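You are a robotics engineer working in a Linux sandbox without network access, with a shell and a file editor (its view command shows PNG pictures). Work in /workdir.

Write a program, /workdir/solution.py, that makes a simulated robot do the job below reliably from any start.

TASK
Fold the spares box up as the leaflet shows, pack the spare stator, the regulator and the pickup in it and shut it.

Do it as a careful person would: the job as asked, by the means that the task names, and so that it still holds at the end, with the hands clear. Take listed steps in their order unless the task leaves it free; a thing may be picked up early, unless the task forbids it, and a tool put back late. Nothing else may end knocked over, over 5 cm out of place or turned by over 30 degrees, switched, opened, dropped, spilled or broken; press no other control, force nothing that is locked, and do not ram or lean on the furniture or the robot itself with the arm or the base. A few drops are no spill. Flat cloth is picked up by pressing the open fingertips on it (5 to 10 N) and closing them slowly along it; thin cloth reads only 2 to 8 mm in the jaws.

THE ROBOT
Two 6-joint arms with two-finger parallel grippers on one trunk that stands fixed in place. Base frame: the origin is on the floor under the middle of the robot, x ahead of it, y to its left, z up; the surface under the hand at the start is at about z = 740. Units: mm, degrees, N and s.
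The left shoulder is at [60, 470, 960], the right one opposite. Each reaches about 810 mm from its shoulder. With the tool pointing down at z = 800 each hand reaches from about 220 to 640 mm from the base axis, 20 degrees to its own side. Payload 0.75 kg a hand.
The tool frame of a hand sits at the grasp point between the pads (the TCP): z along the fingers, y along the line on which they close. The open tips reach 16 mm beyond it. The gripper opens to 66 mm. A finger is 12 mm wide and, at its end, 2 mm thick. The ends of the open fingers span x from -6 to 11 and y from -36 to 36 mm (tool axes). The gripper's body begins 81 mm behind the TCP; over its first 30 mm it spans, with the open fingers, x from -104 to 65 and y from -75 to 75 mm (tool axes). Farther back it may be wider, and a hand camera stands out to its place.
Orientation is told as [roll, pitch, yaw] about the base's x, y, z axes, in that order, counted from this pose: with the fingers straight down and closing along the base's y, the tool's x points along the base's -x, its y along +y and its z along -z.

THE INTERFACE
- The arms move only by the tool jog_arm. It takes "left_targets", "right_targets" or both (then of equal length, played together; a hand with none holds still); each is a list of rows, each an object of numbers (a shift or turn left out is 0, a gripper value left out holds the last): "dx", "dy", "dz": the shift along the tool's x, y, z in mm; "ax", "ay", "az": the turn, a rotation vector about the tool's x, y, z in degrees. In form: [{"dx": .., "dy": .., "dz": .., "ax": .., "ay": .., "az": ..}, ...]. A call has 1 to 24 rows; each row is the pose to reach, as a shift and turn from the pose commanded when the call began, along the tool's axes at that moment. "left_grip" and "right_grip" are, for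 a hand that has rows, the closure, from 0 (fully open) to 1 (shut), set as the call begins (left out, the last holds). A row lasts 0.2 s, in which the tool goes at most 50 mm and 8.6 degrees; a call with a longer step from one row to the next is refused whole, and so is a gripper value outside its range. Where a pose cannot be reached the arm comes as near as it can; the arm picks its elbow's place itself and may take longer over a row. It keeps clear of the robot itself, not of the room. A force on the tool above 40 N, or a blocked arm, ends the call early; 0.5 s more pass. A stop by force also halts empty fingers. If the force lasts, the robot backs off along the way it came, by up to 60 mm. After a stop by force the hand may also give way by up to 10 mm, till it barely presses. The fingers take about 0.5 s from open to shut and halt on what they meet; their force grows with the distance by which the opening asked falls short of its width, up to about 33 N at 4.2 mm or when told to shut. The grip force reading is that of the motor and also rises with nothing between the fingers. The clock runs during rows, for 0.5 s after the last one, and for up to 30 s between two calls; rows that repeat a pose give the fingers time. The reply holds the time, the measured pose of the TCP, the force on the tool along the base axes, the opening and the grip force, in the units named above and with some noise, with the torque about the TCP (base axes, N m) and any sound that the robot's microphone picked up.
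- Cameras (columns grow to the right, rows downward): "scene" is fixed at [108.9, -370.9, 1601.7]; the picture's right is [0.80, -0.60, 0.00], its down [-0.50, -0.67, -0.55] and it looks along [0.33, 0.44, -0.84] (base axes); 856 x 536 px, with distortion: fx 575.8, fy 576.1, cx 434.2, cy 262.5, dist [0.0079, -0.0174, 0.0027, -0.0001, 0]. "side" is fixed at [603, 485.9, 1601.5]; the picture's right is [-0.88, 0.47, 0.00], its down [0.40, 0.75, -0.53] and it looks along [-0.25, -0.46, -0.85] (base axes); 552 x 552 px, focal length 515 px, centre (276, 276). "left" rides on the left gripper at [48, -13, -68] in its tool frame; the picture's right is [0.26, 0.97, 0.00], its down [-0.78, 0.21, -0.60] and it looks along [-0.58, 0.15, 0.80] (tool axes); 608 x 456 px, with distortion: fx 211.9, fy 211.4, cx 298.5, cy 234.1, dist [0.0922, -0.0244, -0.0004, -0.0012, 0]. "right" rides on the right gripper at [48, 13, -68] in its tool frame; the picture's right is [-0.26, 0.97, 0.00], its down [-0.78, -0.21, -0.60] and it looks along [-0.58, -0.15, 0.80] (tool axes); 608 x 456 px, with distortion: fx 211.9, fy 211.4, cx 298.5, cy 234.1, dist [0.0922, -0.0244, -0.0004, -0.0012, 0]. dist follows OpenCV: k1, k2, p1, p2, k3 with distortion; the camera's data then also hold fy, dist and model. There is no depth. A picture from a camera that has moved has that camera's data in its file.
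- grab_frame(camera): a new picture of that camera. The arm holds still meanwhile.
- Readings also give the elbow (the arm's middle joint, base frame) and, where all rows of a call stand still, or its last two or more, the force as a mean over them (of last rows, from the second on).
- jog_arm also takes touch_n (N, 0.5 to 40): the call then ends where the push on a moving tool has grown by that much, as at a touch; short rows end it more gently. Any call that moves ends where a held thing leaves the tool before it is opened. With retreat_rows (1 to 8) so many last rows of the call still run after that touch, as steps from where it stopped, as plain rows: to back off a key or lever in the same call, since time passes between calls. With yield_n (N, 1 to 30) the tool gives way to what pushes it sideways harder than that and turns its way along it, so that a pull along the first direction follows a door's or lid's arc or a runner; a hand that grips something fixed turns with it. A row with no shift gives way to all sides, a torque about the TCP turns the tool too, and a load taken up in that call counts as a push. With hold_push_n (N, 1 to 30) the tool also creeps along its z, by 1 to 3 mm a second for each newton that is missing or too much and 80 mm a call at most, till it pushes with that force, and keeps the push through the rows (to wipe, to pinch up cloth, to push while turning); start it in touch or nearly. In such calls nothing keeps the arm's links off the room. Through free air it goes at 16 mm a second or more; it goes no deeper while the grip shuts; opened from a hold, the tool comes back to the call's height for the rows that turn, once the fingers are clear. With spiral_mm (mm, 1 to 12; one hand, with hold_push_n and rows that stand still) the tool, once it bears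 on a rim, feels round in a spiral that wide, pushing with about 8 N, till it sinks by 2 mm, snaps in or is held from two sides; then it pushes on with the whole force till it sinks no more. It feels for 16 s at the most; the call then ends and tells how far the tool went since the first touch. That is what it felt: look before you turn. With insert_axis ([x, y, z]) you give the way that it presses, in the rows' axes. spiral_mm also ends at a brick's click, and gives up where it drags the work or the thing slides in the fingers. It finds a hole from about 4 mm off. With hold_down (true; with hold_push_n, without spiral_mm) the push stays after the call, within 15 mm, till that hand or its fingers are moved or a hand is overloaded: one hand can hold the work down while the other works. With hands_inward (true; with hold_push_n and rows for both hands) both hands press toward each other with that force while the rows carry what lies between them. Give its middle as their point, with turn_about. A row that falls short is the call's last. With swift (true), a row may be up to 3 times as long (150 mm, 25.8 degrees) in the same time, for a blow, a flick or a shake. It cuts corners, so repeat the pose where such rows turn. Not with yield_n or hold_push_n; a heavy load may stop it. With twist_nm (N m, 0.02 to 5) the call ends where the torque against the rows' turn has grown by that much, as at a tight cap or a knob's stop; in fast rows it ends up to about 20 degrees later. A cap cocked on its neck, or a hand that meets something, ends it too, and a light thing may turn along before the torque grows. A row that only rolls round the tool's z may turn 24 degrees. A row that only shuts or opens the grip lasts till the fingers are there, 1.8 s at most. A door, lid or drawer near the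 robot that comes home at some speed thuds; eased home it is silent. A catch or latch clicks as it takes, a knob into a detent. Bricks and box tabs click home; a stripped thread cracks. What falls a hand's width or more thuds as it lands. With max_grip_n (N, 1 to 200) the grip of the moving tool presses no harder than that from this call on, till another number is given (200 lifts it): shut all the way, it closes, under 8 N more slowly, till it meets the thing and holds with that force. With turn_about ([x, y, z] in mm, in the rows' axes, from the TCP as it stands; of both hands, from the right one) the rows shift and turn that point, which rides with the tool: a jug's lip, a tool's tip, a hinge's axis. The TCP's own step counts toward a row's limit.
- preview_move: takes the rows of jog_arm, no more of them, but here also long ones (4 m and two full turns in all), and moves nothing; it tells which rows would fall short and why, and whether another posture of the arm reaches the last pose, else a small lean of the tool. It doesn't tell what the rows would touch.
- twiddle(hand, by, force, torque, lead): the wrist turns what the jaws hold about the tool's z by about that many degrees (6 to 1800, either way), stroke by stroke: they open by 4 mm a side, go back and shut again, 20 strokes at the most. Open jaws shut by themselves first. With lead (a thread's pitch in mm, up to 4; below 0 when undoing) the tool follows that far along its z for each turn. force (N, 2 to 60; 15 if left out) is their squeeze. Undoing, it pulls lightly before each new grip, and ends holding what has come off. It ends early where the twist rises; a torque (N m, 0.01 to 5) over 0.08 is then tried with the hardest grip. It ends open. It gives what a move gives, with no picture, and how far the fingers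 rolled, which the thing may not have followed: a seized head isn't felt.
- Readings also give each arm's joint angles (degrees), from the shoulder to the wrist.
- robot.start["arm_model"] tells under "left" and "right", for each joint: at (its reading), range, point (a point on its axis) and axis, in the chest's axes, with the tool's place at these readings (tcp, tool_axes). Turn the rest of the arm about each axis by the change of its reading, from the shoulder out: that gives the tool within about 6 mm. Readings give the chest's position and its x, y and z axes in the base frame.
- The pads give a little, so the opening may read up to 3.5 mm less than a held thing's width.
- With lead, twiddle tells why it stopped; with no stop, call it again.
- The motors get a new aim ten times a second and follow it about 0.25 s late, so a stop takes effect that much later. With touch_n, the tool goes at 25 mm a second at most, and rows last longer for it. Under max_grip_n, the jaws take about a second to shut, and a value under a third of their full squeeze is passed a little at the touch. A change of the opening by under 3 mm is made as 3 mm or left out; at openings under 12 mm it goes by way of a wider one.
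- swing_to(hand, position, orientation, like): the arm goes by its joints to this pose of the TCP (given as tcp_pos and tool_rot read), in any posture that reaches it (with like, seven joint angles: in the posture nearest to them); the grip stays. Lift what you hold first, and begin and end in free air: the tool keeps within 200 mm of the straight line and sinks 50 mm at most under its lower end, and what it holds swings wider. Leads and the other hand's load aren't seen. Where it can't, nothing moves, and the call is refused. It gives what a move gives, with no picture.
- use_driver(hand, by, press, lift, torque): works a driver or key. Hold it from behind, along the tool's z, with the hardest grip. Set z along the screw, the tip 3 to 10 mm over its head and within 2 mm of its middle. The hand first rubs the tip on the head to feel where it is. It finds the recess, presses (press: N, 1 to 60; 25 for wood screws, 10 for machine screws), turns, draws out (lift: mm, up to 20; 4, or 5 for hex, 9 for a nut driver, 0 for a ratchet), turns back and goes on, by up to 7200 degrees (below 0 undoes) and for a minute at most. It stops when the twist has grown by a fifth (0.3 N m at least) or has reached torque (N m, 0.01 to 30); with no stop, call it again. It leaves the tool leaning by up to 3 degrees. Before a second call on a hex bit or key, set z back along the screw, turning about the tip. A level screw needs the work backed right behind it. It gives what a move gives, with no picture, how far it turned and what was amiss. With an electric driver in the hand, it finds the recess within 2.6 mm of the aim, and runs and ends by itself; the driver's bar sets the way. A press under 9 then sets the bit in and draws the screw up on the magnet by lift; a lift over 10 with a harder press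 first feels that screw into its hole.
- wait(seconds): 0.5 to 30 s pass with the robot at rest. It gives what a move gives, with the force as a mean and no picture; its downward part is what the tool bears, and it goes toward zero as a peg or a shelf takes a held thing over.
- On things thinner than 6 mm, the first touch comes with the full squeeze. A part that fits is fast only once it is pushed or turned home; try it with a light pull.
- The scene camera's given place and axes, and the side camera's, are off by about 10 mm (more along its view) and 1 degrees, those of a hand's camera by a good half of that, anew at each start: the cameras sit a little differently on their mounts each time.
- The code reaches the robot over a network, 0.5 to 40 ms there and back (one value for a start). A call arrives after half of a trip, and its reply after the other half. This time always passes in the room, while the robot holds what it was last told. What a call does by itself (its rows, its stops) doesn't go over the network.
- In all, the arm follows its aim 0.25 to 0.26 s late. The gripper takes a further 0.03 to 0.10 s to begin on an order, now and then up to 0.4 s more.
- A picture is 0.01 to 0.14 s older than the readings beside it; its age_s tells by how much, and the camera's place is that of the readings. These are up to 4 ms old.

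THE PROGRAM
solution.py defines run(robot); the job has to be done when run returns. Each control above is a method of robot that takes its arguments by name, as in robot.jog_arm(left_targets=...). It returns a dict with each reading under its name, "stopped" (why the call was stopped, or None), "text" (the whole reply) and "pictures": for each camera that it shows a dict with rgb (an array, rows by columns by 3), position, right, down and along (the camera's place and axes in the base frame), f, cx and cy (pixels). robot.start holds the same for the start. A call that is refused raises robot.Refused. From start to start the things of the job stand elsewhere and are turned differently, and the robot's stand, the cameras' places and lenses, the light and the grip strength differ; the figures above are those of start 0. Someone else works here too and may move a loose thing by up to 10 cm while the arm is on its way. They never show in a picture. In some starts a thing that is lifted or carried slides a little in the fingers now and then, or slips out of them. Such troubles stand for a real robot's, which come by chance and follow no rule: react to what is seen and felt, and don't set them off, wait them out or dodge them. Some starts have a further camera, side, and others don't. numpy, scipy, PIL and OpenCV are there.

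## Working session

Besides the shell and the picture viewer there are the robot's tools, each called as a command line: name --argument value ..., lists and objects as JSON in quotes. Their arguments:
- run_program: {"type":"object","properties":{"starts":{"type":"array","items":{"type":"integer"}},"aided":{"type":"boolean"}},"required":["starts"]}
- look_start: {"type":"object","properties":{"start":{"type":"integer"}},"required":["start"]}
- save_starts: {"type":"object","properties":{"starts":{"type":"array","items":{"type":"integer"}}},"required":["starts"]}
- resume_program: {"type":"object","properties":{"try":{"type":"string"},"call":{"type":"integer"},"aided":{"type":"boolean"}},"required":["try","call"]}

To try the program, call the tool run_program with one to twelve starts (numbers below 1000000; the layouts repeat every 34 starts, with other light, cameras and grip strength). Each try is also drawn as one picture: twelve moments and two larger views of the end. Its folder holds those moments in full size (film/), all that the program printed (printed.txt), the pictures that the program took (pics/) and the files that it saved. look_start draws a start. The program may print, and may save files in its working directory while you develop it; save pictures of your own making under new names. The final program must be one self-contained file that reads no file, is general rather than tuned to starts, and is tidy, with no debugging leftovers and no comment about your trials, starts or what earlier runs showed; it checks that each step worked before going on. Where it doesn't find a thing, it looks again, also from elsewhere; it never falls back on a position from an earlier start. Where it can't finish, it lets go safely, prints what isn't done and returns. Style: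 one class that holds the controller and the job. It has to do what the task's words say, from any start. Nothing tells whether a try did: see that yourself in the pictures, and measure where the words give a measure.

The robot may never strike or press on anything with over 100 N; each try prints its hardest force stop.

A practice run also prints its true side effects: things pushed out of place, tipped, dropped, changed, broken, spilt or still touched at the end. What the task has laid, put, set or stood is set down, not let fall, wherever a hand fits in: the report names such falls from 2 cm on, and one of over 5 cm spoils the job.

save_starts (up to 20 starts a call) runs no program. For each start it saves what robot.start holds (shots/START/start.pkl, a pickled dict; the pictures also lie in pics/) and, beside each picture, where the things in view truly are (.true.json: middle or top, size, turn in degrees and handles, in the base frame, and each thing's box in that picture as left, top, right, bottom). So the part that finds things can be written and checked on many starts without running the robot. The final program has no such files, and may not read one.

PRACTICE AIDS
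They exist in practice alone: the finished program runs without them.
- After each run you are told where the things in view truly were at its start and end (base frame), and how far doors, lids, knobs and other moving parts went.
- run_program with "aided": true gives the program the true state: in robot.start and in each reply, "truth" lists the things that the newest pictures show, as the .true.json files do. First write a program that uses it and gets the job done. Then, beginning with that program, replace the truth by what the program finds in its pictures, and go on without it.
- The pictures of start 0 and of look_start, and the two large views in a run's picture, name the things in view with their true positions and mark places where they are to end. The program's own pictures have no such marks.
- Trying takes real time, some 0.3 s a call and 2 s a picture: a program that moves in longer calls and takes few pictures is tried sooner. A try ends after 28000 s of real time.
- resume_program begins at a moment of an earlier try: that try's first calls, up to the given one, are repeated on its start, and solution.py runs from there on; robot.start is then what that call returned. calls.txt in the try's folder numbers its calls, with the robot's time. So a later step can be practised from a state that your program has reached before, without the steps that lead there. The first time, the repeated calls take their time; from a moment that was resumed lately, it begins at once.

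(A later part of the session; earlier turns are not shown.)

```bash
cd /workdir; ls; wc -l dev/*.py; cat dev/a_head.py dev/b_motion.py
```

```text
blank.png
build.py
calfit.pkl
cl.py
dev
job.py
leaf.png
lg.py
m.png
m2.png
m3.png
mont.py
old
ov.py
pics
pr.sh
rs.sh
runs
sheet.py
sheet0.png
sheet12.png
sheet24.png
shots
solution.py
start0
sub.py
t1.py
t10.py
t11.py
t12.py
t13.py
t14.py
t15.py
t16.py
t17.py
t18.py
t19.py
t2.py
t20.py
t21.py
t22.py
t23.py
t24.py
t25.py
t26.py
t3.py
t4.py
t5.py
t6.py
t7.py
t8.py
t9.py
tr.sh
util.py
   163 dev/a_head.py
   205 dev/b_motion.py
   326 dev/c_vision.py
   146 dev/cc_parts.py
   350 dev/d_fold.py
    23 dev/e1.py
    16 dev/e10.py
    17 dev/e11.py
    13 dev/e12.py
    20 dev/e13.py
    20 dev/e14.py
    24 dev/e15.py
     5 dev/e16.py
    26 dev/e2.py
    18 dev/e3.py
    16 dev/e4.py
    20 dev/e5.py
    24 dev/e6.py
    19 dev/e7.py
    13 dev/e8.py
    20 dev/e9.py
   213 dev/e_pack.py
    29 dev/exp_cal.py
   214 dev/f_job.py
     3 dev/g0.py
     5 dev/g1.py
   128 dev/x_dev.py
  2076 total
"""Folds the spares box from its flat blank, packs the three spares and shuts it.

Units are mm, degrees and N. The box frame has its origin on the table under the middle of the
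floor, u across the blank, v along it toward the lid, and z up.
"""
import contextlib
import itertools

import cv2
import numpy as np
from scipy.ndimage import map_coordinates
from scipy.spatial.transform import Rotation


class SparesBoxJob:
    HANDS = ("left", "right")
    TABLE = 740.0
    CARD = 3.0
    TIP = 16.0
    DOWN = np.diag([-1.0, 1.0, -1.0])
    JOINTS = [0, 1, 3, 4, 5, 6]

    # Panels of the blank: parent, a point on the crease, the crease's axis, convex outline.
    PANELS = {
        "floor": (None, None, None, [(-96.5, -76.6), (96.5, -76.6), (96.5, 76.8), (-96.5, 76.8)]),
        "front": ("floor", (0, -76.6), (-1, 0), [(-96, -127.5), (96, -127.5), (96, -76.6), (-96, -76.6)]),
        "top": ("front", (0, -127.5), (-1, 0), [(-93, -134.4), (93, -134.4), (93, -127.5), (-93, -127.5)]),
        "inner": ("top", (0, -134.4), (-1, 0), [(-91, -183.2), (91, -183.2), (93, -134.4), (-93, -134.4)]),
        "back": ("floor", (0, 76.8), (1, 0), [(-96, 76.8), (96, 76.8), (96, 127.7), (-96, 127.7)]),
        "lid": ("back", (0, 127.7), (1, 0), [(-91.8, 127.7), (91.8, 127.7), (91.8, 271.1), (-91.8, 271.1)]),
        "flap": ("lid", (0, 271.1), (1, 0), [(-87, 271.1), (87, 271.1), (76, 313.3), (-76, 313.3)]),
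    }
    for s, mark in ((1, "+"), (-1, "-")):
        for name, parent, point, axis, outline in (
                ("side", "floor", (96.5, 0), (0, -s), [(96.5, -73.2), (147.7, -73.2), (147.7, 73.2), (96.5, 73.2)]),
                ("front ear", "side" + mark, (0, -73.2), (-1, 0),
                 [(99.5, -132), (136, -132), (145.6, -113), (145.6, -73.2), (99.5, -73.2)]),
                ("back ear", "side" + mark, (0, 73.2), (1, 0),
                 [(99.5, 73.2), (145.6, 73.2), (145.6, 113), (136, 132), (99.5, 132)]),
                ("wing", "lid", (91.8, 0), (0, -s),
                 [(91.8, 135), (103, 139), (114, 148), (125, 163), (135, 181), (135, 248.5), (91.8, 264.5)])):
            PANELS[name + mark] = (parent, (s * point[0], point[1]), axis, (np.array(outline) * (s, 1))[::s])
    del s, mark, name, parent, point, axis, outline
    CREASES = list(PANELS)[1:]

    # Parts: outer radius, the turn after which they look the same;
    # the jaws' opening, the width that they then hold, the tips' height and the grip's distance from
    # the middle; their place in the box and the tool's yaw there.
    PARTS = {
        "stator": {"radius": 40, "period": 45, "open": 44, "held": (18, 34),
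                   "height": 9, "offset": 25, "goal": (-38, 2), "yaw": -90},
        "regulator": {"radius": 38, "period": 360, "open": 66, "held": (48, 62),
                      "height": 6, "offset": 0, "goal": (46, 14), "yaw": 0},
        "pickup": {"radius": 28, "period": 180, "open": 66, "held": (15, 58),
                   "height": 7, "offset": 0, "goal": (44, -38), "yaw": -90},
    }

    class Unfinished(Exception):
        """A step that could not be done."""

    class Setback(Exception):
        """A try at a step that went wrong."""

    def __init__(self, robot):
        self.robot = robot
        self.reading = dict(robot.start)
        self.arm = robot.start["arm_model"]
        self.links = {h: self.measure_links(h) for h in self.HANDS}
        self.mount = {h: self.camera_mount(h, robot.start["pictures"][h]) for h in self.HANDS}
        self.fixed_cameras = [c for c in robot.start["pictures"] if c not in self.HANDS]
        self.setup_model()
        self.setup_motion()
        self.clicks = 0
        self.holds = {}  # how a hand holds the box down
        self.loose = {}  # the creases that the step in hand can change, with their ranges
        self.places = {}  # x, y and yaw of each part
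        self.packed = set()
        self.carried = None  # the part in the right hand, and the pose in which it was gripped
        self.edge = self.vacant = None  # the table's near edge, and the spots that are free for a part

    # ------------------------------------------------------------------ geometry

    @staticmethod
    def turn(vector):
        """Rotation matrix of a rotation vector in degrees."""
        x, y, z = np.radians(np.asarray(vector, float))
        return cv2.Rodrigues(np.array([x, y, z]))[0]

    @staticmethod
    def turn_of(matrix):
        return Rotation.from_matrix(matrix).as_rotvec(degrees=True)

    @classmethod
    def tool(cls, yaw, tilt=0.0, toward=0.0):
        """Tool axes: fingers down, turned by yaw, then tilted so that they point toward an azimuth."""
        a = np.radians(toward)
        return cls.turn([tilt * np.sin(a), -tilt * np.cos(a), 0]) @ cls.turn([0, 0, yaw]) @ cls.DOWN

    def forward(self, hand, q):
        """TCP, tool axes, joint axes and joint places for the six joint angles q."""
        model = self.arm[hand]
        rot, shift, axes, points = np.eye(3), np.array([0.0, 0.0, 960.0]), [], []
        for angle, j in zip(q, self.JOINTS):
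            axis, point = np.array(model["axis"][j]), np.array(model["point"][j])
            axes.append(rot @ axis)
            points.append(rot @ point + shift)
            step = self.turn(axis / np.linalg.norm(axis) * (angle - model["at"][j]))
            shift = shift + rot @ (point - step @ point)
            rot = rot @ step
        return rot @ model["tcp"] + shift, rot @ np.array(model["tool_axes"]).T, np.array(axes), np.array(points)

    def jacobian(self, hand, q):
        p, R, axes, points = self.forward(hand, q)
        return p, R, np.vstack([np.radians(np.cross(axes, p - points).T), axes.T])

    def measure_links(self, hand):
        """The shoulder's place, the links' lengths and the arm's axes with all joints at zero."""
        tcp, axes, joint_axes, points = self.forward(hand, np.zeros(6))
        upper, fore = points[2] - points[1], points[4] - points[2]
        return {"shoulder": points[1], "upper": np.linalg.norm(upper), "fore": np.linalg.norm(fore),
                "hand": np.linalg.norm(tcp - points[4]), "axes": axes,
                "signs": np.round(joint_axes[np.arange(6), [2, 1, 1, 2, 1, 2]]),
                "lean": np.degrees([np.arctan2(upper[0], upper[2]), np.arctan2(fore[0], fore[2])]),
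                "limits": np.array(self.arm[hand]["range"])[self.JOINTS]}

    def inverse(self, hand, pose, near=None):
        """Joint angles for a pose, and the room in degrees that the tightest joint has left."""
        links = self.links[hand]
        wrist = pose[0] - links["hand"] * pose[1][:, 2] - links["shoulder"]
        a, b, span = links["upper"], links["fore"], np.linalg.norm(wrist)
        reach = min(span, a + b - 0.01)
        azimuth = np.degrees(np.arctan2(wrist[1], wrist[0]))
        upper = np.degrees(np.arccos(wrist[2] / span) - np.arccos((a * a + reach * reach - b * b) / (2 * a * reach)))
        bend = np.degrees(np.arccos((reach * reach - a * a - b * b) / (2 * a * b)))
        shoulder, pitch = upper - links["lean"][0], upper + bend - links["lean"][1]
        rest = (self.turn([0, 0, azimuth]) @ self.turn([0, pitch, 0])).T @ pose[1] @ links["axes"].T
        flex = np.degrees(np.arccos(np.clip(rest[2, 2], -1, 1)))
        roll, spin = np.degrees([np.arctan2(rest[1, 2], rest[0, 2]), np.arctan2(rest[2, 1], -rest[2, 0])])
        options = [(np.array([azimuth, shoulder, pitch - shoulder, roll + flip, flex * (1 - flip / 90), spin + flip])
                    * links["signs"] + 180) % 360 - 180 for flip in (0, 180)]
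        if near is None:
            q = min(options, key=lambda q: abs(q[3]) + 100 * (q[4] < 0))
        else:
            q = min((near + (q - near + 180) % 360 - 180 for q in options), key=lambda q: np.abs(q - near).sum())
        return q, min(np.min(q - links["limits"][:, 0]), np.min(links["limits"][:, 1] - q), (a + b - 8 - span) / 2)

    def joints(self, hand):
        return np.array(self.reading[hand + "_joint angles"])[self.JOINTS]

    def read_pose(self, hand):
        rot = Rotation.from_euler("xyz", self.reading[hand + "_tool_rot"], degrees=True).as_matrix()
        return np.array(self.reading[hand + "_tcp_pos"], float), rot @ self.DOWN

    def corrected(self, hand, pose, q, offsets):
        """The pose to which the joints' offsets carry a pose that is read at the angles q."""
        p0, R0 = self.forward(hand, q)[:2]
        p1, R1 = self.forward(hand, q + offsets)[:2]
        return pose[0] + p1 - p0, R1 @ R0.T @ pose[1]

    def pose(self, hand):
        """Where the TCP truly is."""
        return self.corrected(hand, self.read_pose(hand), self.joints(hand), self.state[self.slot[hand]][:6])

    # ------------------------------------------------------------------ motion

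    STIFFNESS = np.radians([60.0, 200.0, 190.0, 15.0, 60.0, 10.0])  # N m a degree

    def setup_motion(self):
        """Each joint trails its command by a sag, and by a play against the way that it last went."""
        self.command = {h: self.read_pose(h) for h in self.HANDS}
        self.aim = {h: self.joints(h) for h in self.HANDS}
        self.way = {h: np.zeros(6) for h in self.HANDS}
        self.push = {h: np.zeros(3) for h in self.HANDS}
        self.shut_jaws = {h: False for h in self.HANDS}
        self.trail = {h: np.zeros((6, 2)) for h in self.HANDS}
        self.trail_cov = {h: np.tile(np.diag([0.3, 0.1]) ** 2, (6, 1, 1)) for h in self.HANDS}

    def between(self, a, b, share):
        return a[0] + share * (b[0] - a[0]), self.turn(share * self.turn_of(b[1] @ a[1].T)) @ a[1]

    def gap(self, a, b):
        """Shift and turn from pose a to pose b."""
        return np.r_[b[0] - a[0], self.turn_of(b[1] @ a[1].T)]

    def note(self, reply):
        self.reading.update(reply)
        self.clicks += str(reply.get("heard")).count("click")
        return reply

    def offsets(self, hand):
        return self.state[self.slot[hand][:6]]

    def aimed(self, hand):
        """The true pose at which the hand was last aimed."""
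        return self.forward(hand, self.aim[hand] + self.offsets(hand))[:2]

    def lead(self, hand, q, way, push):
        """By how much the command has to lie ahead of the angles q to get there and push."""
        p, _, J = self.jacobian(hand, q)
        out = np.linalg.norm((p - self.links[hand]["shoulder"])[:2]) / 500
        sag = np.array([0, 0.25 - 0.6 * out ** 2, 0, 0, 0, 0]) + self.trail[hand][:, 0]
        play = np.array([0.35, 0.3 + 0.5 * out ** 2, 0.42, 0.1, 0.12, 0.3]) + self.trail[hand][:, 1]
        return sag + np.maximum(play, 0) * way + np.degrees(J[:3].T) @ push / 1000 / self.STIFFNESS

    def send(self, rows, **options):
        """Plays rows of poses, as the readings would show them."""
        targets = {}
        for hand, poses in rows.items():
            p0, R0 = self.command[hand]
            steps = [np.r_[R0.T @ (p - p0), self.turn_of(R0.T @ R)].tolist() for p, R in poses]
            targets[hand + "_targets"] = [dict(zip(("dx", "dy", "dz", "ax", "ay", "az"), s)) for s in steps]
        self.shut_jaws.update({h: options[h + "_grip"] == 1 for h in rows if h + "_grip" in options})
        reply = self.note(self.robot.jog_arm(**targets, **options))
        done = not reply["stopped"] and "short" not in reply["text"]
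        if done:
            self.command.update({hand: poses[-1] for hand, poses in rows.items()})
            return
        for hand in self.HANDS:
            self.command[hand], self.aim[hand] = self.read_pose(hand), self.joints(hand)
            self.way[hand], self.push[hand] = np.zeros(6), np.zeros(3)
            self.trail_cov[hand][:, 0, 0] += 0.5
        raise self.Setback(reply["stopped"] or "a pose was out of reach")

    def drive(self, courses, push=None, free=False, rest=0, **options):
        """Leads the joints through rows of angles. With free, what they miss by is taken as friction."""
        rows = {}
        for hand, course in courses.items():
            force = np.asarray((push or {}).get(hand, np.zeros(3)), float)
            forces = force if force.ndim == 2 else [force] * len(course)
            rows[hand] = []
            for q, force in zip(course, forces):
                step = q - self.aim[hand]
                self.way[hand] = np.clip(self.way[hand] + step / 0.04, -1, 1)
                self.trail_cov[hand][:, 0, 0] += 0.001 * np.abs(step[:3]).sum()
                self.aim[hand], self.push[hand] = q, force
                rows[hand].append(self.forward(hand, q + self.lead(hand, q, self.way[hand], force))[:2])
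        rows = self.subdivide({h: self.command[h] for h in rows}, rows, 49, 8.4)
        rows = {hand: poses + poses[-1:] * rest for hand, poses in rows.items()}
        for first in range(0, len(next(iter(rows.values()))), 24):
            self.send({hand: poses[first:first + 24] for hand, poses in rows.items()}, **options)
        for hand in courses if free else ():
            for j, miss in enumerate(self.joint_miss(hand)):
                H, P = np.array([1, self.way[hand][j]]), self.trail_cov[hand][j] + np.diag([0.06, 0.02]) ** 2
                gain = P @ H / (H @ P @ H + 0.05 ** 2)
                self.trail[hand][j] = np.clip(self.trail[hand][j] + gain * miss, (-2, -0.4), (2, 0.4))
                self.trail_cov[hand][j] = P - np.outer(gain, H @ P)

    def joint_miss(self, hand):
        return self.aim[hand] - self.joints(hand)

    def subdivide(self, starts, paths, step, turn):
        """Cuts paths of equal length into rows of at most step mm and turn degrees."""
        rows = {hand: [] for hand in paths}
        for k in range(len(next(iter(paths.values())))):
            ends = {h: (path[k - 1] if k else starts[h], path[k]) for h, path in paths.items()}
            gaps = [self.gap(*pair) for pair in ends.values()]
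            count = max(max(np.linalg.norm(g[:3]) / step, np.linalg.norm(g[3:]) / turn, 0.1) for g in gaps)
            count = int(np.ceil(count))
            for hand, pair in ends.items():
                rows[hand] += [self.between(*pair, (i + 1) / count) for i in range(count)]
        return rows

    def solve(self, hand, pose, near=None):
        q, room = self.inverse(hand, pose, near)
        if room < 0:
            raise self.Setback(f"the {hand} arm can't reach {np.round(pose[0])}")
        return q

    def move(self, paths, step=8.0, **options):
        """Moves hands along straight lines through true poses, step mm a row."""
        courses = {}
        for hand, poses in self.subdivide({h: self.aimed(h) for h in paths}, paths, step, 5).items():
            q, courses[hand] = self.aim[hand] + self.offsets(hand), []
            for pose in poses:
                q = self.solve(hand, pose, q)
                courses[hand].append(q - self.offsets(hand))
        self.drive(courses, **options)

    def travel(self, targets, **options):
        """Moves hands through free air by their joints, easing in at the end."""
        ends = {h: self.solve(h, pose) - self.offsets(h) for h, pose in targets.items()}
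        count = int(max(np.max(np.abs(ends[h] - self.aim[h]) / (3, 3, 4, 7, 6, 7.5)) for h in ends)) + 1
        shares = np.r_[np.arange(1, count), count - 0.4, count - 0.1, count] / count
        courses = {h: [self.aim[h] + s * (q - self.aim[h]) for s in shares] for h, q in ends.items()}
        self.drive(courses, free=True, **options)

    def rise(self, hand, height):
        """Lifts a hand straight up till its fingertips are that far over the table."""
        self.holds.pop(hand, None)
        p, R = self.pose(hand)
        lift = self.TABLE + height - p[2] - self.TIP * R[2, 2]
        if lift > 5:
            self.move({hand: [(p + (0, 0, 5), R), (p + (0, 0, lift), R)]}, step=25)

    def park(self, hand, R=None):
        """Takes a hand out of the other's way, and there turns it about to suit the tool axes R."""
        self.rise(hand, 90)
        spot = np.array([350.0, 300.0 if hand == "left" else -300.0, self.TABLE + 190])
        for axes in (self.aimed(hand)[1], R):
            if axes is not None:
                pose = spot, self.tool(np.degrees(np.arctan2(-axes[0, 1], axes[1, 1])))
                if np.linalg.norm(self.gap(self.aimed(hand), pose)) > 15:
                    self.travel({hand: pose})

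    def approach(self, hand, pose, height=90):
        """Brings a hand to a pose from straight above."""
        lift = max(0, self.TABLE + height - pose[0][2] - self.TIP * pose[1][2, 2])
        above = pose[0] + (0, 0, lift), pose[1]
        gap = self.gap(self.aimed(hand), above)
        if np.linalg.norm(gap[3:]) > 100:
            self.park(hand, pose[1])
        if np.linalg.norm(gap[:2]) > 30 or np.linalg.norm(gap[3:]) > 12:
            self.rise(hand, height)
            self.travel({hand: above})
        if np.linalg.norm(self.gap(self.aimed(hand), pose)) > 0.1:
            self.move({hand: [pose]}, step=20, free=True)

    def miss(self, hand):
        """From where the fingertips are to where they were aimed."""
        (p0, R0), (p1, R1) = self.pose(hand), self.aimed(hand)
        return p1 - p0 + self.TIP * (R1[:, 2] - R0[:, 2])

    def effort(self, hand):
        """The force with which the hand pushes, from how far its joints are held off their aim."""
        give = np.degrees(self.jacobian(hand, self.aim[hand])[2][:3].T) / 1000 / self.STIFFNESS[:, None]
        return self.push[hand] + np.linalg.lstsq(give, self.joint_miss(hand), rcond=None)[0]

    def settle(self, *hands, within=1.0):
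        """Corrects the command until hands in free air are where they were aimed."""
        for _ in range(4):
            hands = [h for h in hands if np.linalg.norm(self.miss(h)) > within]
            if not hands:
                return True
            for hand in hands:
                miss = self.joint_miss(hand)
                self.way[hand] = np.where(np.abs(miss) > (0.07, 0.07, 0.1, 0.3, 0.2, 0.6), np.sign(miss), self.way[hand])
            self.drive({h: [self.aim[h]] for h in hands}, free=True)
        return False

    def synchronise(self, hand):
        """Tells the arm its pose in absolute terms, so that its command is exactly known."""
        p, R = self.read_pose(hand)
        orientation = Rotation.from_matrix(R @ self.DOWN).as_euler("xyz", degrees=True)
        self.note(self.robot.swing_to(hand=hand, position=p.tolist(), orientation=orientation.tolist(),
                                      like=list(self.reading[hand + "_joint angles"])))
        self.command[hand], self.aim[hand] = (p, R), self.joints(hand)

    def grip(self, hand, width, **options):
        closure = {hand + "_grip": float(np.clip(1 - width / 66.0, 0, 1))}
        self.send({hand: [self.command[hand]]}, **closure, **options)

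    def level_frame(self):
        return self.box_frame()[0], self.turn([0, 0, self.state[self.slot["box"][5]]])

    def at(self, point, R, side=0.0):
        """The TCP pose that puts the fingertip at y = side on a point, both given in the box frame."""
        origin, axes = self.level_frame()
        return origin + axes @ (np.asarray(point, float) - R @ (3, side, self.TIP)), axes @ R

    def tip(self, hand, side=0.0):
        """Where the fingertip at y = side is in the box frame."""
        (p, R), (origin, axes) = self.pose(hand), self.level_frame()
        return axes.T @ (p + R @ (3, side, self.TIP) - origin)

    def force(self, vector):
        """A force given in the box frame, along the base's axes."""
        return np.asarray(vector, float) @ self.level_frame()[1].T
```

```bash
cd /workdir; cat dev/d_fold.py
```

```text
    # ------------------------------------------------------------------ handling the card

    def angle(self, crease):
        return self.state[self.slot[crease]]

    def other(self, hand):
        return self.HANDS[hand == "left"]

    def place(self):
        """The box's x, y and yaw on the table."""
        return self.state[self.slot["place"]]

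    def measure(self, views, creases, shifted):
        """Fits the box's place, and some creases within their ranges of angles. Tells whether the views agree."""
        before = self.state.copy(), self.cov.copy()
        self.loosen(self.slot["place"], shifted)
        for crease in list(creases) * min(len(creases), 2):
            angles = np.arange(creases[crease][0], creases[crease][1] + 1, 3.0)
            scores = self.scan(views, self.varied(self.slot[crease], angles))
            self.state[self.slot[crease]] = angles[np.argmax(scores - 0.003 * np.abs(angles - self.angle(crease)))]
            self.loosen(self.slot[crease], 4)
        result = self.fit(views, (20, 12, 8, 5, 3, 2, 1.5))
        agreed = result["share"] > 0.27 and result["count"] > 40
        self.state, self.cov = (result["state"], result["cov"]) if agreed else before
        return agreed

    def guess_creases(self, views, creases):
        """Sets some creases to the combination of angles that suits the views best."""
        if creases:
            slots = [self.slot[crease] for crease in creases]
            ranges = [np.linspace(*limits, round(100 ** (1 / max(2, len(creases))))) for limits in creases.values()]
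            states = self.varied(slots, [self.state[slots], *itertools.product(*ranges)])
            self.state = states[np.argmax(self.scan(views, states))]

    def search(self, views, creases):
        """Finds the box in some views wherever it now is. Tells whether they agree."""
        before = self.state.copy(), self.cov.copy()
        yaws = self.place()[2] + np.arange(-45, 46, 3.0)
        for _ in range(2):
            self.guess_creases(views, creases)
            self.state[self.slot["place"]] = self.search_box(views, yaws)
        self.guess_creases(views, creases)
        if self.measure(views, creases, (15, 15, 6)) and self.measure(views, creases, (4, 4, 2)):
            return True
        self.state, self.cov = before
        return False

    def look(self, creases=None, cameras=None, shifted=(4, 4, 2), anywhere=False):
        """Measures the box, with the other cameras too if the given ones don't suffice."""
        views, every = {}, (*self.HANDS, *self.fixed_cameras)
        for group in dict.fromkeys((cameras or every, every)):
            views.update({camera: self.grab(camera) for camera in group if camera not in views})
            if self.measure(list(views.values()), creases or {}, shifted):
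                return
        if not (anywhere and self.search(list(views.values()), {})):
            raise self.Setback("the box isn't seen where it was")

    def relocate(self):
        """With the hands free, finds the box wherever it now is."""
        for hand in (None, *self.HANDS):
            if hand:
                self.travel({hand: (np.array([350.0, 90 if hand == "left" else -130, 990]), self.aimed(hand)[1])})
            views = [self.grab(camera) for camera in (*self.HANDS, *self.fixed_cameras)]
            if hand:
                self.park(hand)
            if self.search(views, self.loose):
                return
        raise self.Setback("the box isn't to be seen")

    def touch_down(self, hand, point, R, side=0.0, within=1.5):
        """Sets a fingertip down on a point of the box frame. Returns the height at which it reads there."""
        corner = max(-(R @ (x, 2 * np.sign(side), 0))[2] for x in (-9, 8))
        point = np.array(point, float) + (0, 0, corner)
        self.move({hand: [self.at(point + (0, 0, 9), R, side)]}, free=True)
        self.settle(hand, within=within)
        for depth in (-1, 3, 7):
            self.move({hand: [self.at(point - (0, 0, depth), R, side)]}, step=4, push={hand: (0, 0, -3)})
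            if self.effort(hand)[2] < -2:
                self.aim[hand] = self.joints(hand)
                return self.tip(hand, side)[2]
        raise self.Setback("the fingertip met nothing")

    def bear(self, hand, down, across=(0, 0)):
        """Sets the force with which a hand presses where it stands, across being in the box frame."""
        (p, R), aimed = self.pose(hand), self.aimed(hand)[1]
        pose = p + self.TIP * (R[:, 2] - aimed[:, 2]), aimed
        self.move({hand: [pose] * 2}, push={hand: self.force((*across, -down))})

    def hold(self, hand, u, v, tilt=28.0, narrow=False):
        """Presses the card onto the table with both fingertips, set apart across the box or else together."""
        if self.holds.get(hand) == (u, v):
            return
        way = 1 if hand == "right" else -1
        R = self.tool(0 if narrow else 90 * way, tilt, 90 * way)
        self.park(self.other(hand))
        self.rise(hand, 90)
        self.approach(hand, self.at((u, v, 80), R))
        self.grip(hand, 0 if narrow else 66)
        self.look(cameras=(hand, "scene"))
        self.touch_down(hand, (u, v, self.CARD), R, within=5)
        self.bear(hand, 12)
        self.holds[hand] = u, v

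    def drag(self, hand, goal):
        """Slides the box under the hand that holds it down, to an x, y and yaw on the table."""
        self.bear(hand, 10)
        (p, R), start = self.pose(hand), self.place()
        arm, aim = np.r_[p[:2] - start[:2], 0], goal.copy()
        for _ in range(3):
            miss = goal - self.place()
            if np.linalg.norm(miss[:2]) < 4 and abs(miss[2]) < 1.5:
                break
            path, count = [], int(abs(miss[2]) / 10) + 1
            for share in np.arange(1, count + 1) / count:
                place = aim - (1 - share) * miss
                turn = self.turn([0, 0, place[2] - start[2]])
                path.append((np.r_[place[:2], p[2]] + turn @ arm, turn @ R))
            way = (path[-1][0] - self.pose(hand)[0])[:2]
            self.move({hand: path}, push={hand: (*(4.5 * way / max(np.linalg.norm(way), 5)), -10)})
            now = self.pose(hand)
            turned = self.turn_of(now[1] @ path[-1][1].T)[2] + aim[2] - start[2]
            self.state[self.slot["place"]] = (*(now[0] - self.turn([0, 0, turned]) @ arm)[:2], start[2] + turned)
            aim += np.clip(goal - self.place(), (-10, -10, -5), (10, 10, 5))
        self.bear(hand, 10)

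    def flap_frame(self, hinge, outward):
        """For a flap: a function from (distance, lift, angle) to the box frame, and its outward direction."""
        out = self.turn([0, 0, outward])[:, 0]

        def point(distance, lift, angle):
            c, s = np.cos(np.radians(angle)), np.sin(np.radians(angle))
            return np.r_[hinge, 1.5] + (distance * c - lift * s) * out + (0, 0, distance * s + lift * c)

        return point, out

    def start_flap(self, hand, hinge, outward, length, R, force=10.0, top=40.0):
        """Presses a fingertip against the edge of a flat flap and lifts it, so that it stays ajar."""
        point, out = self.flap_frame(hinge, outward)
        side = 33.0 * np.sign(R[:, 1] @ out)
        landing = point(length + 5, -1.5, 0)
        above = landing + (0, 0, 52) - 70 * (R[:, 2] @ out) * out
        self.approach(hand, self.at(above, R, side))
        self.grip(hand, 66)
        self.look(cameras=self.HANDS)
        table = self.touch_down(hand, landing, R, side)
        if table > 9:
            raise self.Setback("the fingertip came down on the card")
        bias = np.array([0, 0, table])
        edge = self.at(point(length, -1.5, 0) + bias, R, side)
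        self.move({hand: [edge] * 2}, step=3, push={hand: self.force(-force * out + (0, 0, -3))})
        if self.tip(hand, side)[2] > table + 0.6:
            pushes = [self.force(-a * out + (0, 0, -b)) for a, b in [(4, 8)] * 3 + [(force, 5)] * 2]
            self.move({hand: [edge] * 5}, push={hand: np.array(pushes)})
        self.move({hand: [edge] * 2}, push={hand: self.force(-force * out + (0, 0, -0.5))})
        angles = np.degrees(np.r_[0.3:3:0.5, 3:9:1.0, 9:np.radians(top) * length:max(2.5, length / 30)] / length)
        pushes = [self.force(point(-force, min(a / 2, 140 / length), a) - point(0, 0, a)) for a in angles]
        self.move({hand: [self.at(point(length, -1.5, a) + bias, R, side) for a in angles]}, step=50,
                  push={hand: np.array(pushes)})
        self.move({hand: [self.at(point(length + 8, 0, top) + (0, 0, 15), R, side),
                          self.at(landing + (0, 0, max(50, point(length, 0, top)[2])), R, side)]})
        return table

    def raise_flap(self, hand, hinge, outward, length, R, ajar, table, over, lean=0.0):
        """Gets a fingertip under a flap that stands ajar and folds it over to the given angle."""
        point, out = self.flap_frame(hinge, outward)
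        sign = np.sign(R[:, 1] @ out)
        bias = np.array([0, 0, table])
        under = min(14.0, point(length, -1.5, ajar)[2] - 1)

        def pose(a, half=12.0):
            axes = self.turn(np.cross((0, 0, 1), out) * np.interp(a, (50, 125), (0, lean))) @ R
            if a > 90:
                spot = point(length - np.interp(a, (100, 135), (16, 11)), -2, a)
            else:
                spot = point(length, -1.5, a) + np.interp(a, (45, 80), (under, 16)) * R[:, 2] / -R[2, 2]
            return self.at(spot + bias, axes, sign * half)

        def push(a, force=4.5):
            if a < 80:
                return self.force(-np.interp(a, (45, 75), (6, force)) * out + (0, 0, np.interp(a, (20, 70), (3, 0))))
            across = min(force, 2 + 0.6 * force) * np.sin(np.radians(a))
            return self.force(-across * out + (0, 0, force * np.cos(np.radians(a))))

        start = pose(ajar, 33)
        self.approach(hand, (start[0] + self.force(10 * out), start[1]))
        self.grip(hand, 66)
        self.settle(hand)
        self.move({hand: [start] * 2}, step=3, push={hand: self.force(-5 * out)})
        angles = np.r_[np.arange(ajar, 75, 5), max(ajar, 78)]
        self.move({hand: [pose(a, 33) for a in angles]}, step=50, push={hand: np.array([push(a) for a in angles])})
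        angles = np.r_[np.arange(114, over, 7), over]
        self.move({hand: [pose(a) for a in angles]}, step=50, push={hand: np.array([push(a) for a in angles])},
                  **{hand + "_grip": 1 - 24 / 66})
        for force in range(8, 21, 3):
            arm = self.tip(hand, sign * 12) - bias - point(0, 0, 0)
            reached = np.degrees(np.arctan2(arm[2], arm @ out)) + 3
            if reached > over - 1:
                break
            self.move({hand: [pose(over)] * 2}, push={hand: push(over, force)})
        back = over - 72
        self.move({hand: [pose(a) for a in np.linspace(over, back, 9)]}, step=12)
        p, axes = self.aimed(hand)
        self.move({hand: [(p + self.force(7 * out + (0, 0, 10)), axes), (p + self.force(7 * out + (0, 0, 35)), axes)]})

    def panel_point(self, panel, point, **angles):
        """Where a point of the flat blank is in the box frame, with some creases at other angles."""
        state = self.state.copy()
        for crease, angle in angles.items():
            state[self.slot[crease]] = angle
        (p, R), (origin, axes) = self.panel_frames(state)[panel], self.level_frame()
        return axes.T @ (p + R @ np.r_[point, self.CARD / 2] - origin)

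    def fold_ear(self, hand, ear, over):
        """Takes an ear by its upper edge and swings it in."""
        s, end = 1 if ear[-1] == "+" else -1, 1 if ear.startswith("back") else -1
        side, spot = "side" + ear[-1], (134 * s, 115 * end)

        def pose(angle, lean, above=0.0):
            point = self.panel_point(ear, spot, **{ear: angle, side: lean})
            return self.at(point + (0, 0, above), self.tool(s * end * (max(angle, -15) - 90)))

        start, lean = self.angle(ear), self.angle(side)
        self.grip(hand, 36)
        self.approach(hand, pose(start, lean, 50))
        self.look({ear: (start - 15, start + 15), side: (lean - 12, lean + 12)}, self.HANDS)
        start, lean = self.angle(ear), self.angle(side)
        self.move({hand: [pose(start, lean)]}, free=True)
        self.settle(hand, within=2)
        self.grip(hand, 0)
        self.move({hand: [pose(a, 83) for a in np.linspace(start, over, 24)]}, step=20)
        self.move({hand: [pose(a, 83) for a in np.linspace(over, over - 75, 8)]}, step=20)
        self.grip(hand, 36)
        self.move({hand: [pose(over - 75, 83, 50)]}, step=20)
        self.state[self.slot[ear]] = over - 80

    def stands_at(self, goal, slack=1.0):
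        miss = goal - self.place()
        return np.linalg.norm(miss[:2]) < 10 * slack and abs(miss[2]) < 4 * slack

    def shift(self, hand, goal):
        """Drags the box, which the hand holds down, until the pictures show it at the goal."""
        steers = abs(self.holds[hand][1]) < 100
        beyond = np.zeros(3)
        for slack in np.array([1.2, 1.3, 1.6, 2, 2.4]) + 0.4 * (not steers):
            if self.stands_at(goal, slack):
                return
            self.park(self.other(hand))
            aim = goal + beyond
            if not steers:
                aim[2] = np.clip(aim[2], self.place()[2] - 2, self.place()[2] + 2)
            self.drag(hand, aim)
            self.look(shifted=(10, 10, 8), anywhere=True)
            beyond = np.clip(goal - self.place(), (-8, -8, -4), (8, 8, 4)) * 0.7
        raise self.Setback("the box doesn't follow the hand")

    def bring_near(self, goal, reach, turn):
        """Drags the box by its floor to the goal, unless it is within that reach and turn of it."""
        miss = goal - self.place()
        if np.linalg.norm(miss[:2]) > reach or abs(miss[2]) > turn:
            self.hold("left", 0, 45, 15 * (self.angle("side+") > 45))
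            self.shift("left", goal)

    def tow(self, goal):
        """Takes the box by its front wall and slides it to an x, y and yaw on the table."""
        for slack in (1.2, 1.2, 1.6, 2):
            if self.stands_at(goal, slack):
                return
            self.park("left")
            self.rise("right", 90)
            self.grip("right", 36)
            self.approach("right", self.at((0, -73, 80), self.tool(0)))
            self.look(cameras=("right", "scene"))
            self.move({"right": [self.at((0, -73, 34), self.tool(0))]}, free=True)
            self.grip("right", 0)
            if self.reading["right_width"] < 4:
                raise self.Setback("the jaws missed the front wall")
            self.state[self.slot["place"]] = goal
            self.move({"right": [self.at((0, -73, 34), self.tool(0))]}, free=True)
            self.settle("right", within=3)
            self.grip("right", 36)
            self.rise("right", 90)
            self.look(shifted=(10, 10, 8), anywhere=True)
        raise self.Setback("the box doesn't follow the hand")

    def roll_front(self, hand):
        """From behind the raised front wall, rolls the inner wall over the ears and down."""
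        def pose(v, z, tilt, side=20):
            return self.at((0, v, z), self.tool(0, tilt, 90), side)

        _, v, z = self.panel_point("inner", (0, -183))
        self.approach(hand, pose(v - 30, z + 20, 36, 0))
        self.grip(hand, 0)
        self.move({hand: [pose(v - 14, z - 16, 36, 0)]}, free=True)
        self.move({hand: [pose(v + 2, z - 16, 36, 0)] * 2}, step=4, push={hand: self.force((0, 3, 0))})
        angles = np.linspace(np.arctan2(z - 16, -79 - v), np.pi / 2, 20)[1:]
        radii = np.interp(angles, (0.6, 1.4), (np.hypot(z - 16, -79 - v) - 2, 82))
        self.move({hand: [pose(-79 - r * np.cos(a), r * np.sin(a), 38, 0) for a, r in zip(angles, radii)]},
                  push={hand: self.force((0, 2.5, 0))})
        self.move({hand: [pose(-79, 82, 40)]}, step=7, push={hand: self.force((0, 2.5, 0))}, **{hand + "_grip": 1 - 40 / 66})

        def arc(first, last, hinge, push):
            angles = np.radians(np.linspace(first, last, int(abs(last - first) / 8) + 1))
            self.move({hand: [pose(hinge + 31 * np.sin(a), 53 + 30 * np.cos(a), np.interp(a, (0.3, 1.3), (40, 25)))
                              for a in angles]}, step=50, push={hand: self.force(push)})

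        # Pushed past upright, the wall levers the ears under the inner wall: it has to come back in time.
        arc(8, 40, -75, (0, 4, -1))
        for hinge in (-77, -80, -83, -75):
            arc(48, 72, hinge, (0, 0, -2))
            arc(80, 112, hinge, (0, 0, -3))
            if self.miss(hand)[2] > -5:
                break
            arc(96, 48, hinge - 2, (0, 0, 0))
        else:
            raise self.Setback("the inner wall doesn't pass the ears")
        arc(120, 128, -75, (0, -2, -4))
        self.move({hand: [pose(-51, 24, 12), pose(-52, 16, 0)]}, step=4, push={hand: self.force((0, -1, 0))})

    def lock_front(self, hand):
        """Pinches the rolled wall and rocks it till both of its tabs have clicked into the floor."""
        self.grip(hand, 0)
        for k, tilt in enumerate((8, 14, 2, -5) + (8, -5) * 3 + (14, -7) * 3):
            if self.clicks >= 2 and k % 2 == 0:
                break
            self.move({hand: [self.at((0, -70, 18), self.tool(0, tilt, 90))] * 2}, step=4)
        self.move({hand: [self.at((0, -71, 18), self.tool(0))]}, step=4)
        self.grip(hand, 36)
        self.rise(hand, 90)

    def behind(self, point):
        """The pose in which the shut fingers come from behind the box to a point of its frame."""
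        return self.at(point, self.tool(0, 40, -90), -2)

    def raise_back(self, hand, table):
        """Lifts the lid out of the way with the shut fingers and pushes the back wall upright."""
        lid, wall = self.flap_frame((0, 127.7), 90)[0], self.flap_frame((0, 76.8), 90)[0]
        flank, bias = np.array([0, 0.29, 0.96]), np.array([0, 0, table])
        ajar = self.angle("back") + self.angle("lid")
        path = [lid(143, 0, a) - min(22, lid(143, 0, a)[2] - 4) * flank for a in np.arange(min(ajar, 70), 73, 5)]
        path += [lid(121, 0, a) for a in (80, 90, 100)]
        self.grip(hand, 0)
        self.approach(hand, self.behind(path[0] + (0, 27, table)))
        self.move({hand: [self.behind(point + bias) for point in path]}, step=15, push={hand: self.force((0, -1, 0))})
        self.move({hand: [self.behind(point + bias) for point in ((0, 121, 45), (0, 133, 22), (0, 136, 9))]}, step=12)
        angles = np.r_[8, 8:89:5]
        pushes = [self.force((0, -np.interp(a, (25, 55), (5, 1.5)), np.interp(a, (25, 55), (1.5, 0)))) for a in angles]
        self.move({hand: [self.behind(wall(52, -1.5, a) - np.interp(a, (20, 60), (0, 10)) * flank + bias) for a in angles]},
                  step=50, push={hand: np.array(pushes)})
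        self.move({hand: [self.behind(point) for point in ((0, 125, 38), (0, 200, 60))]}, step=12)
```

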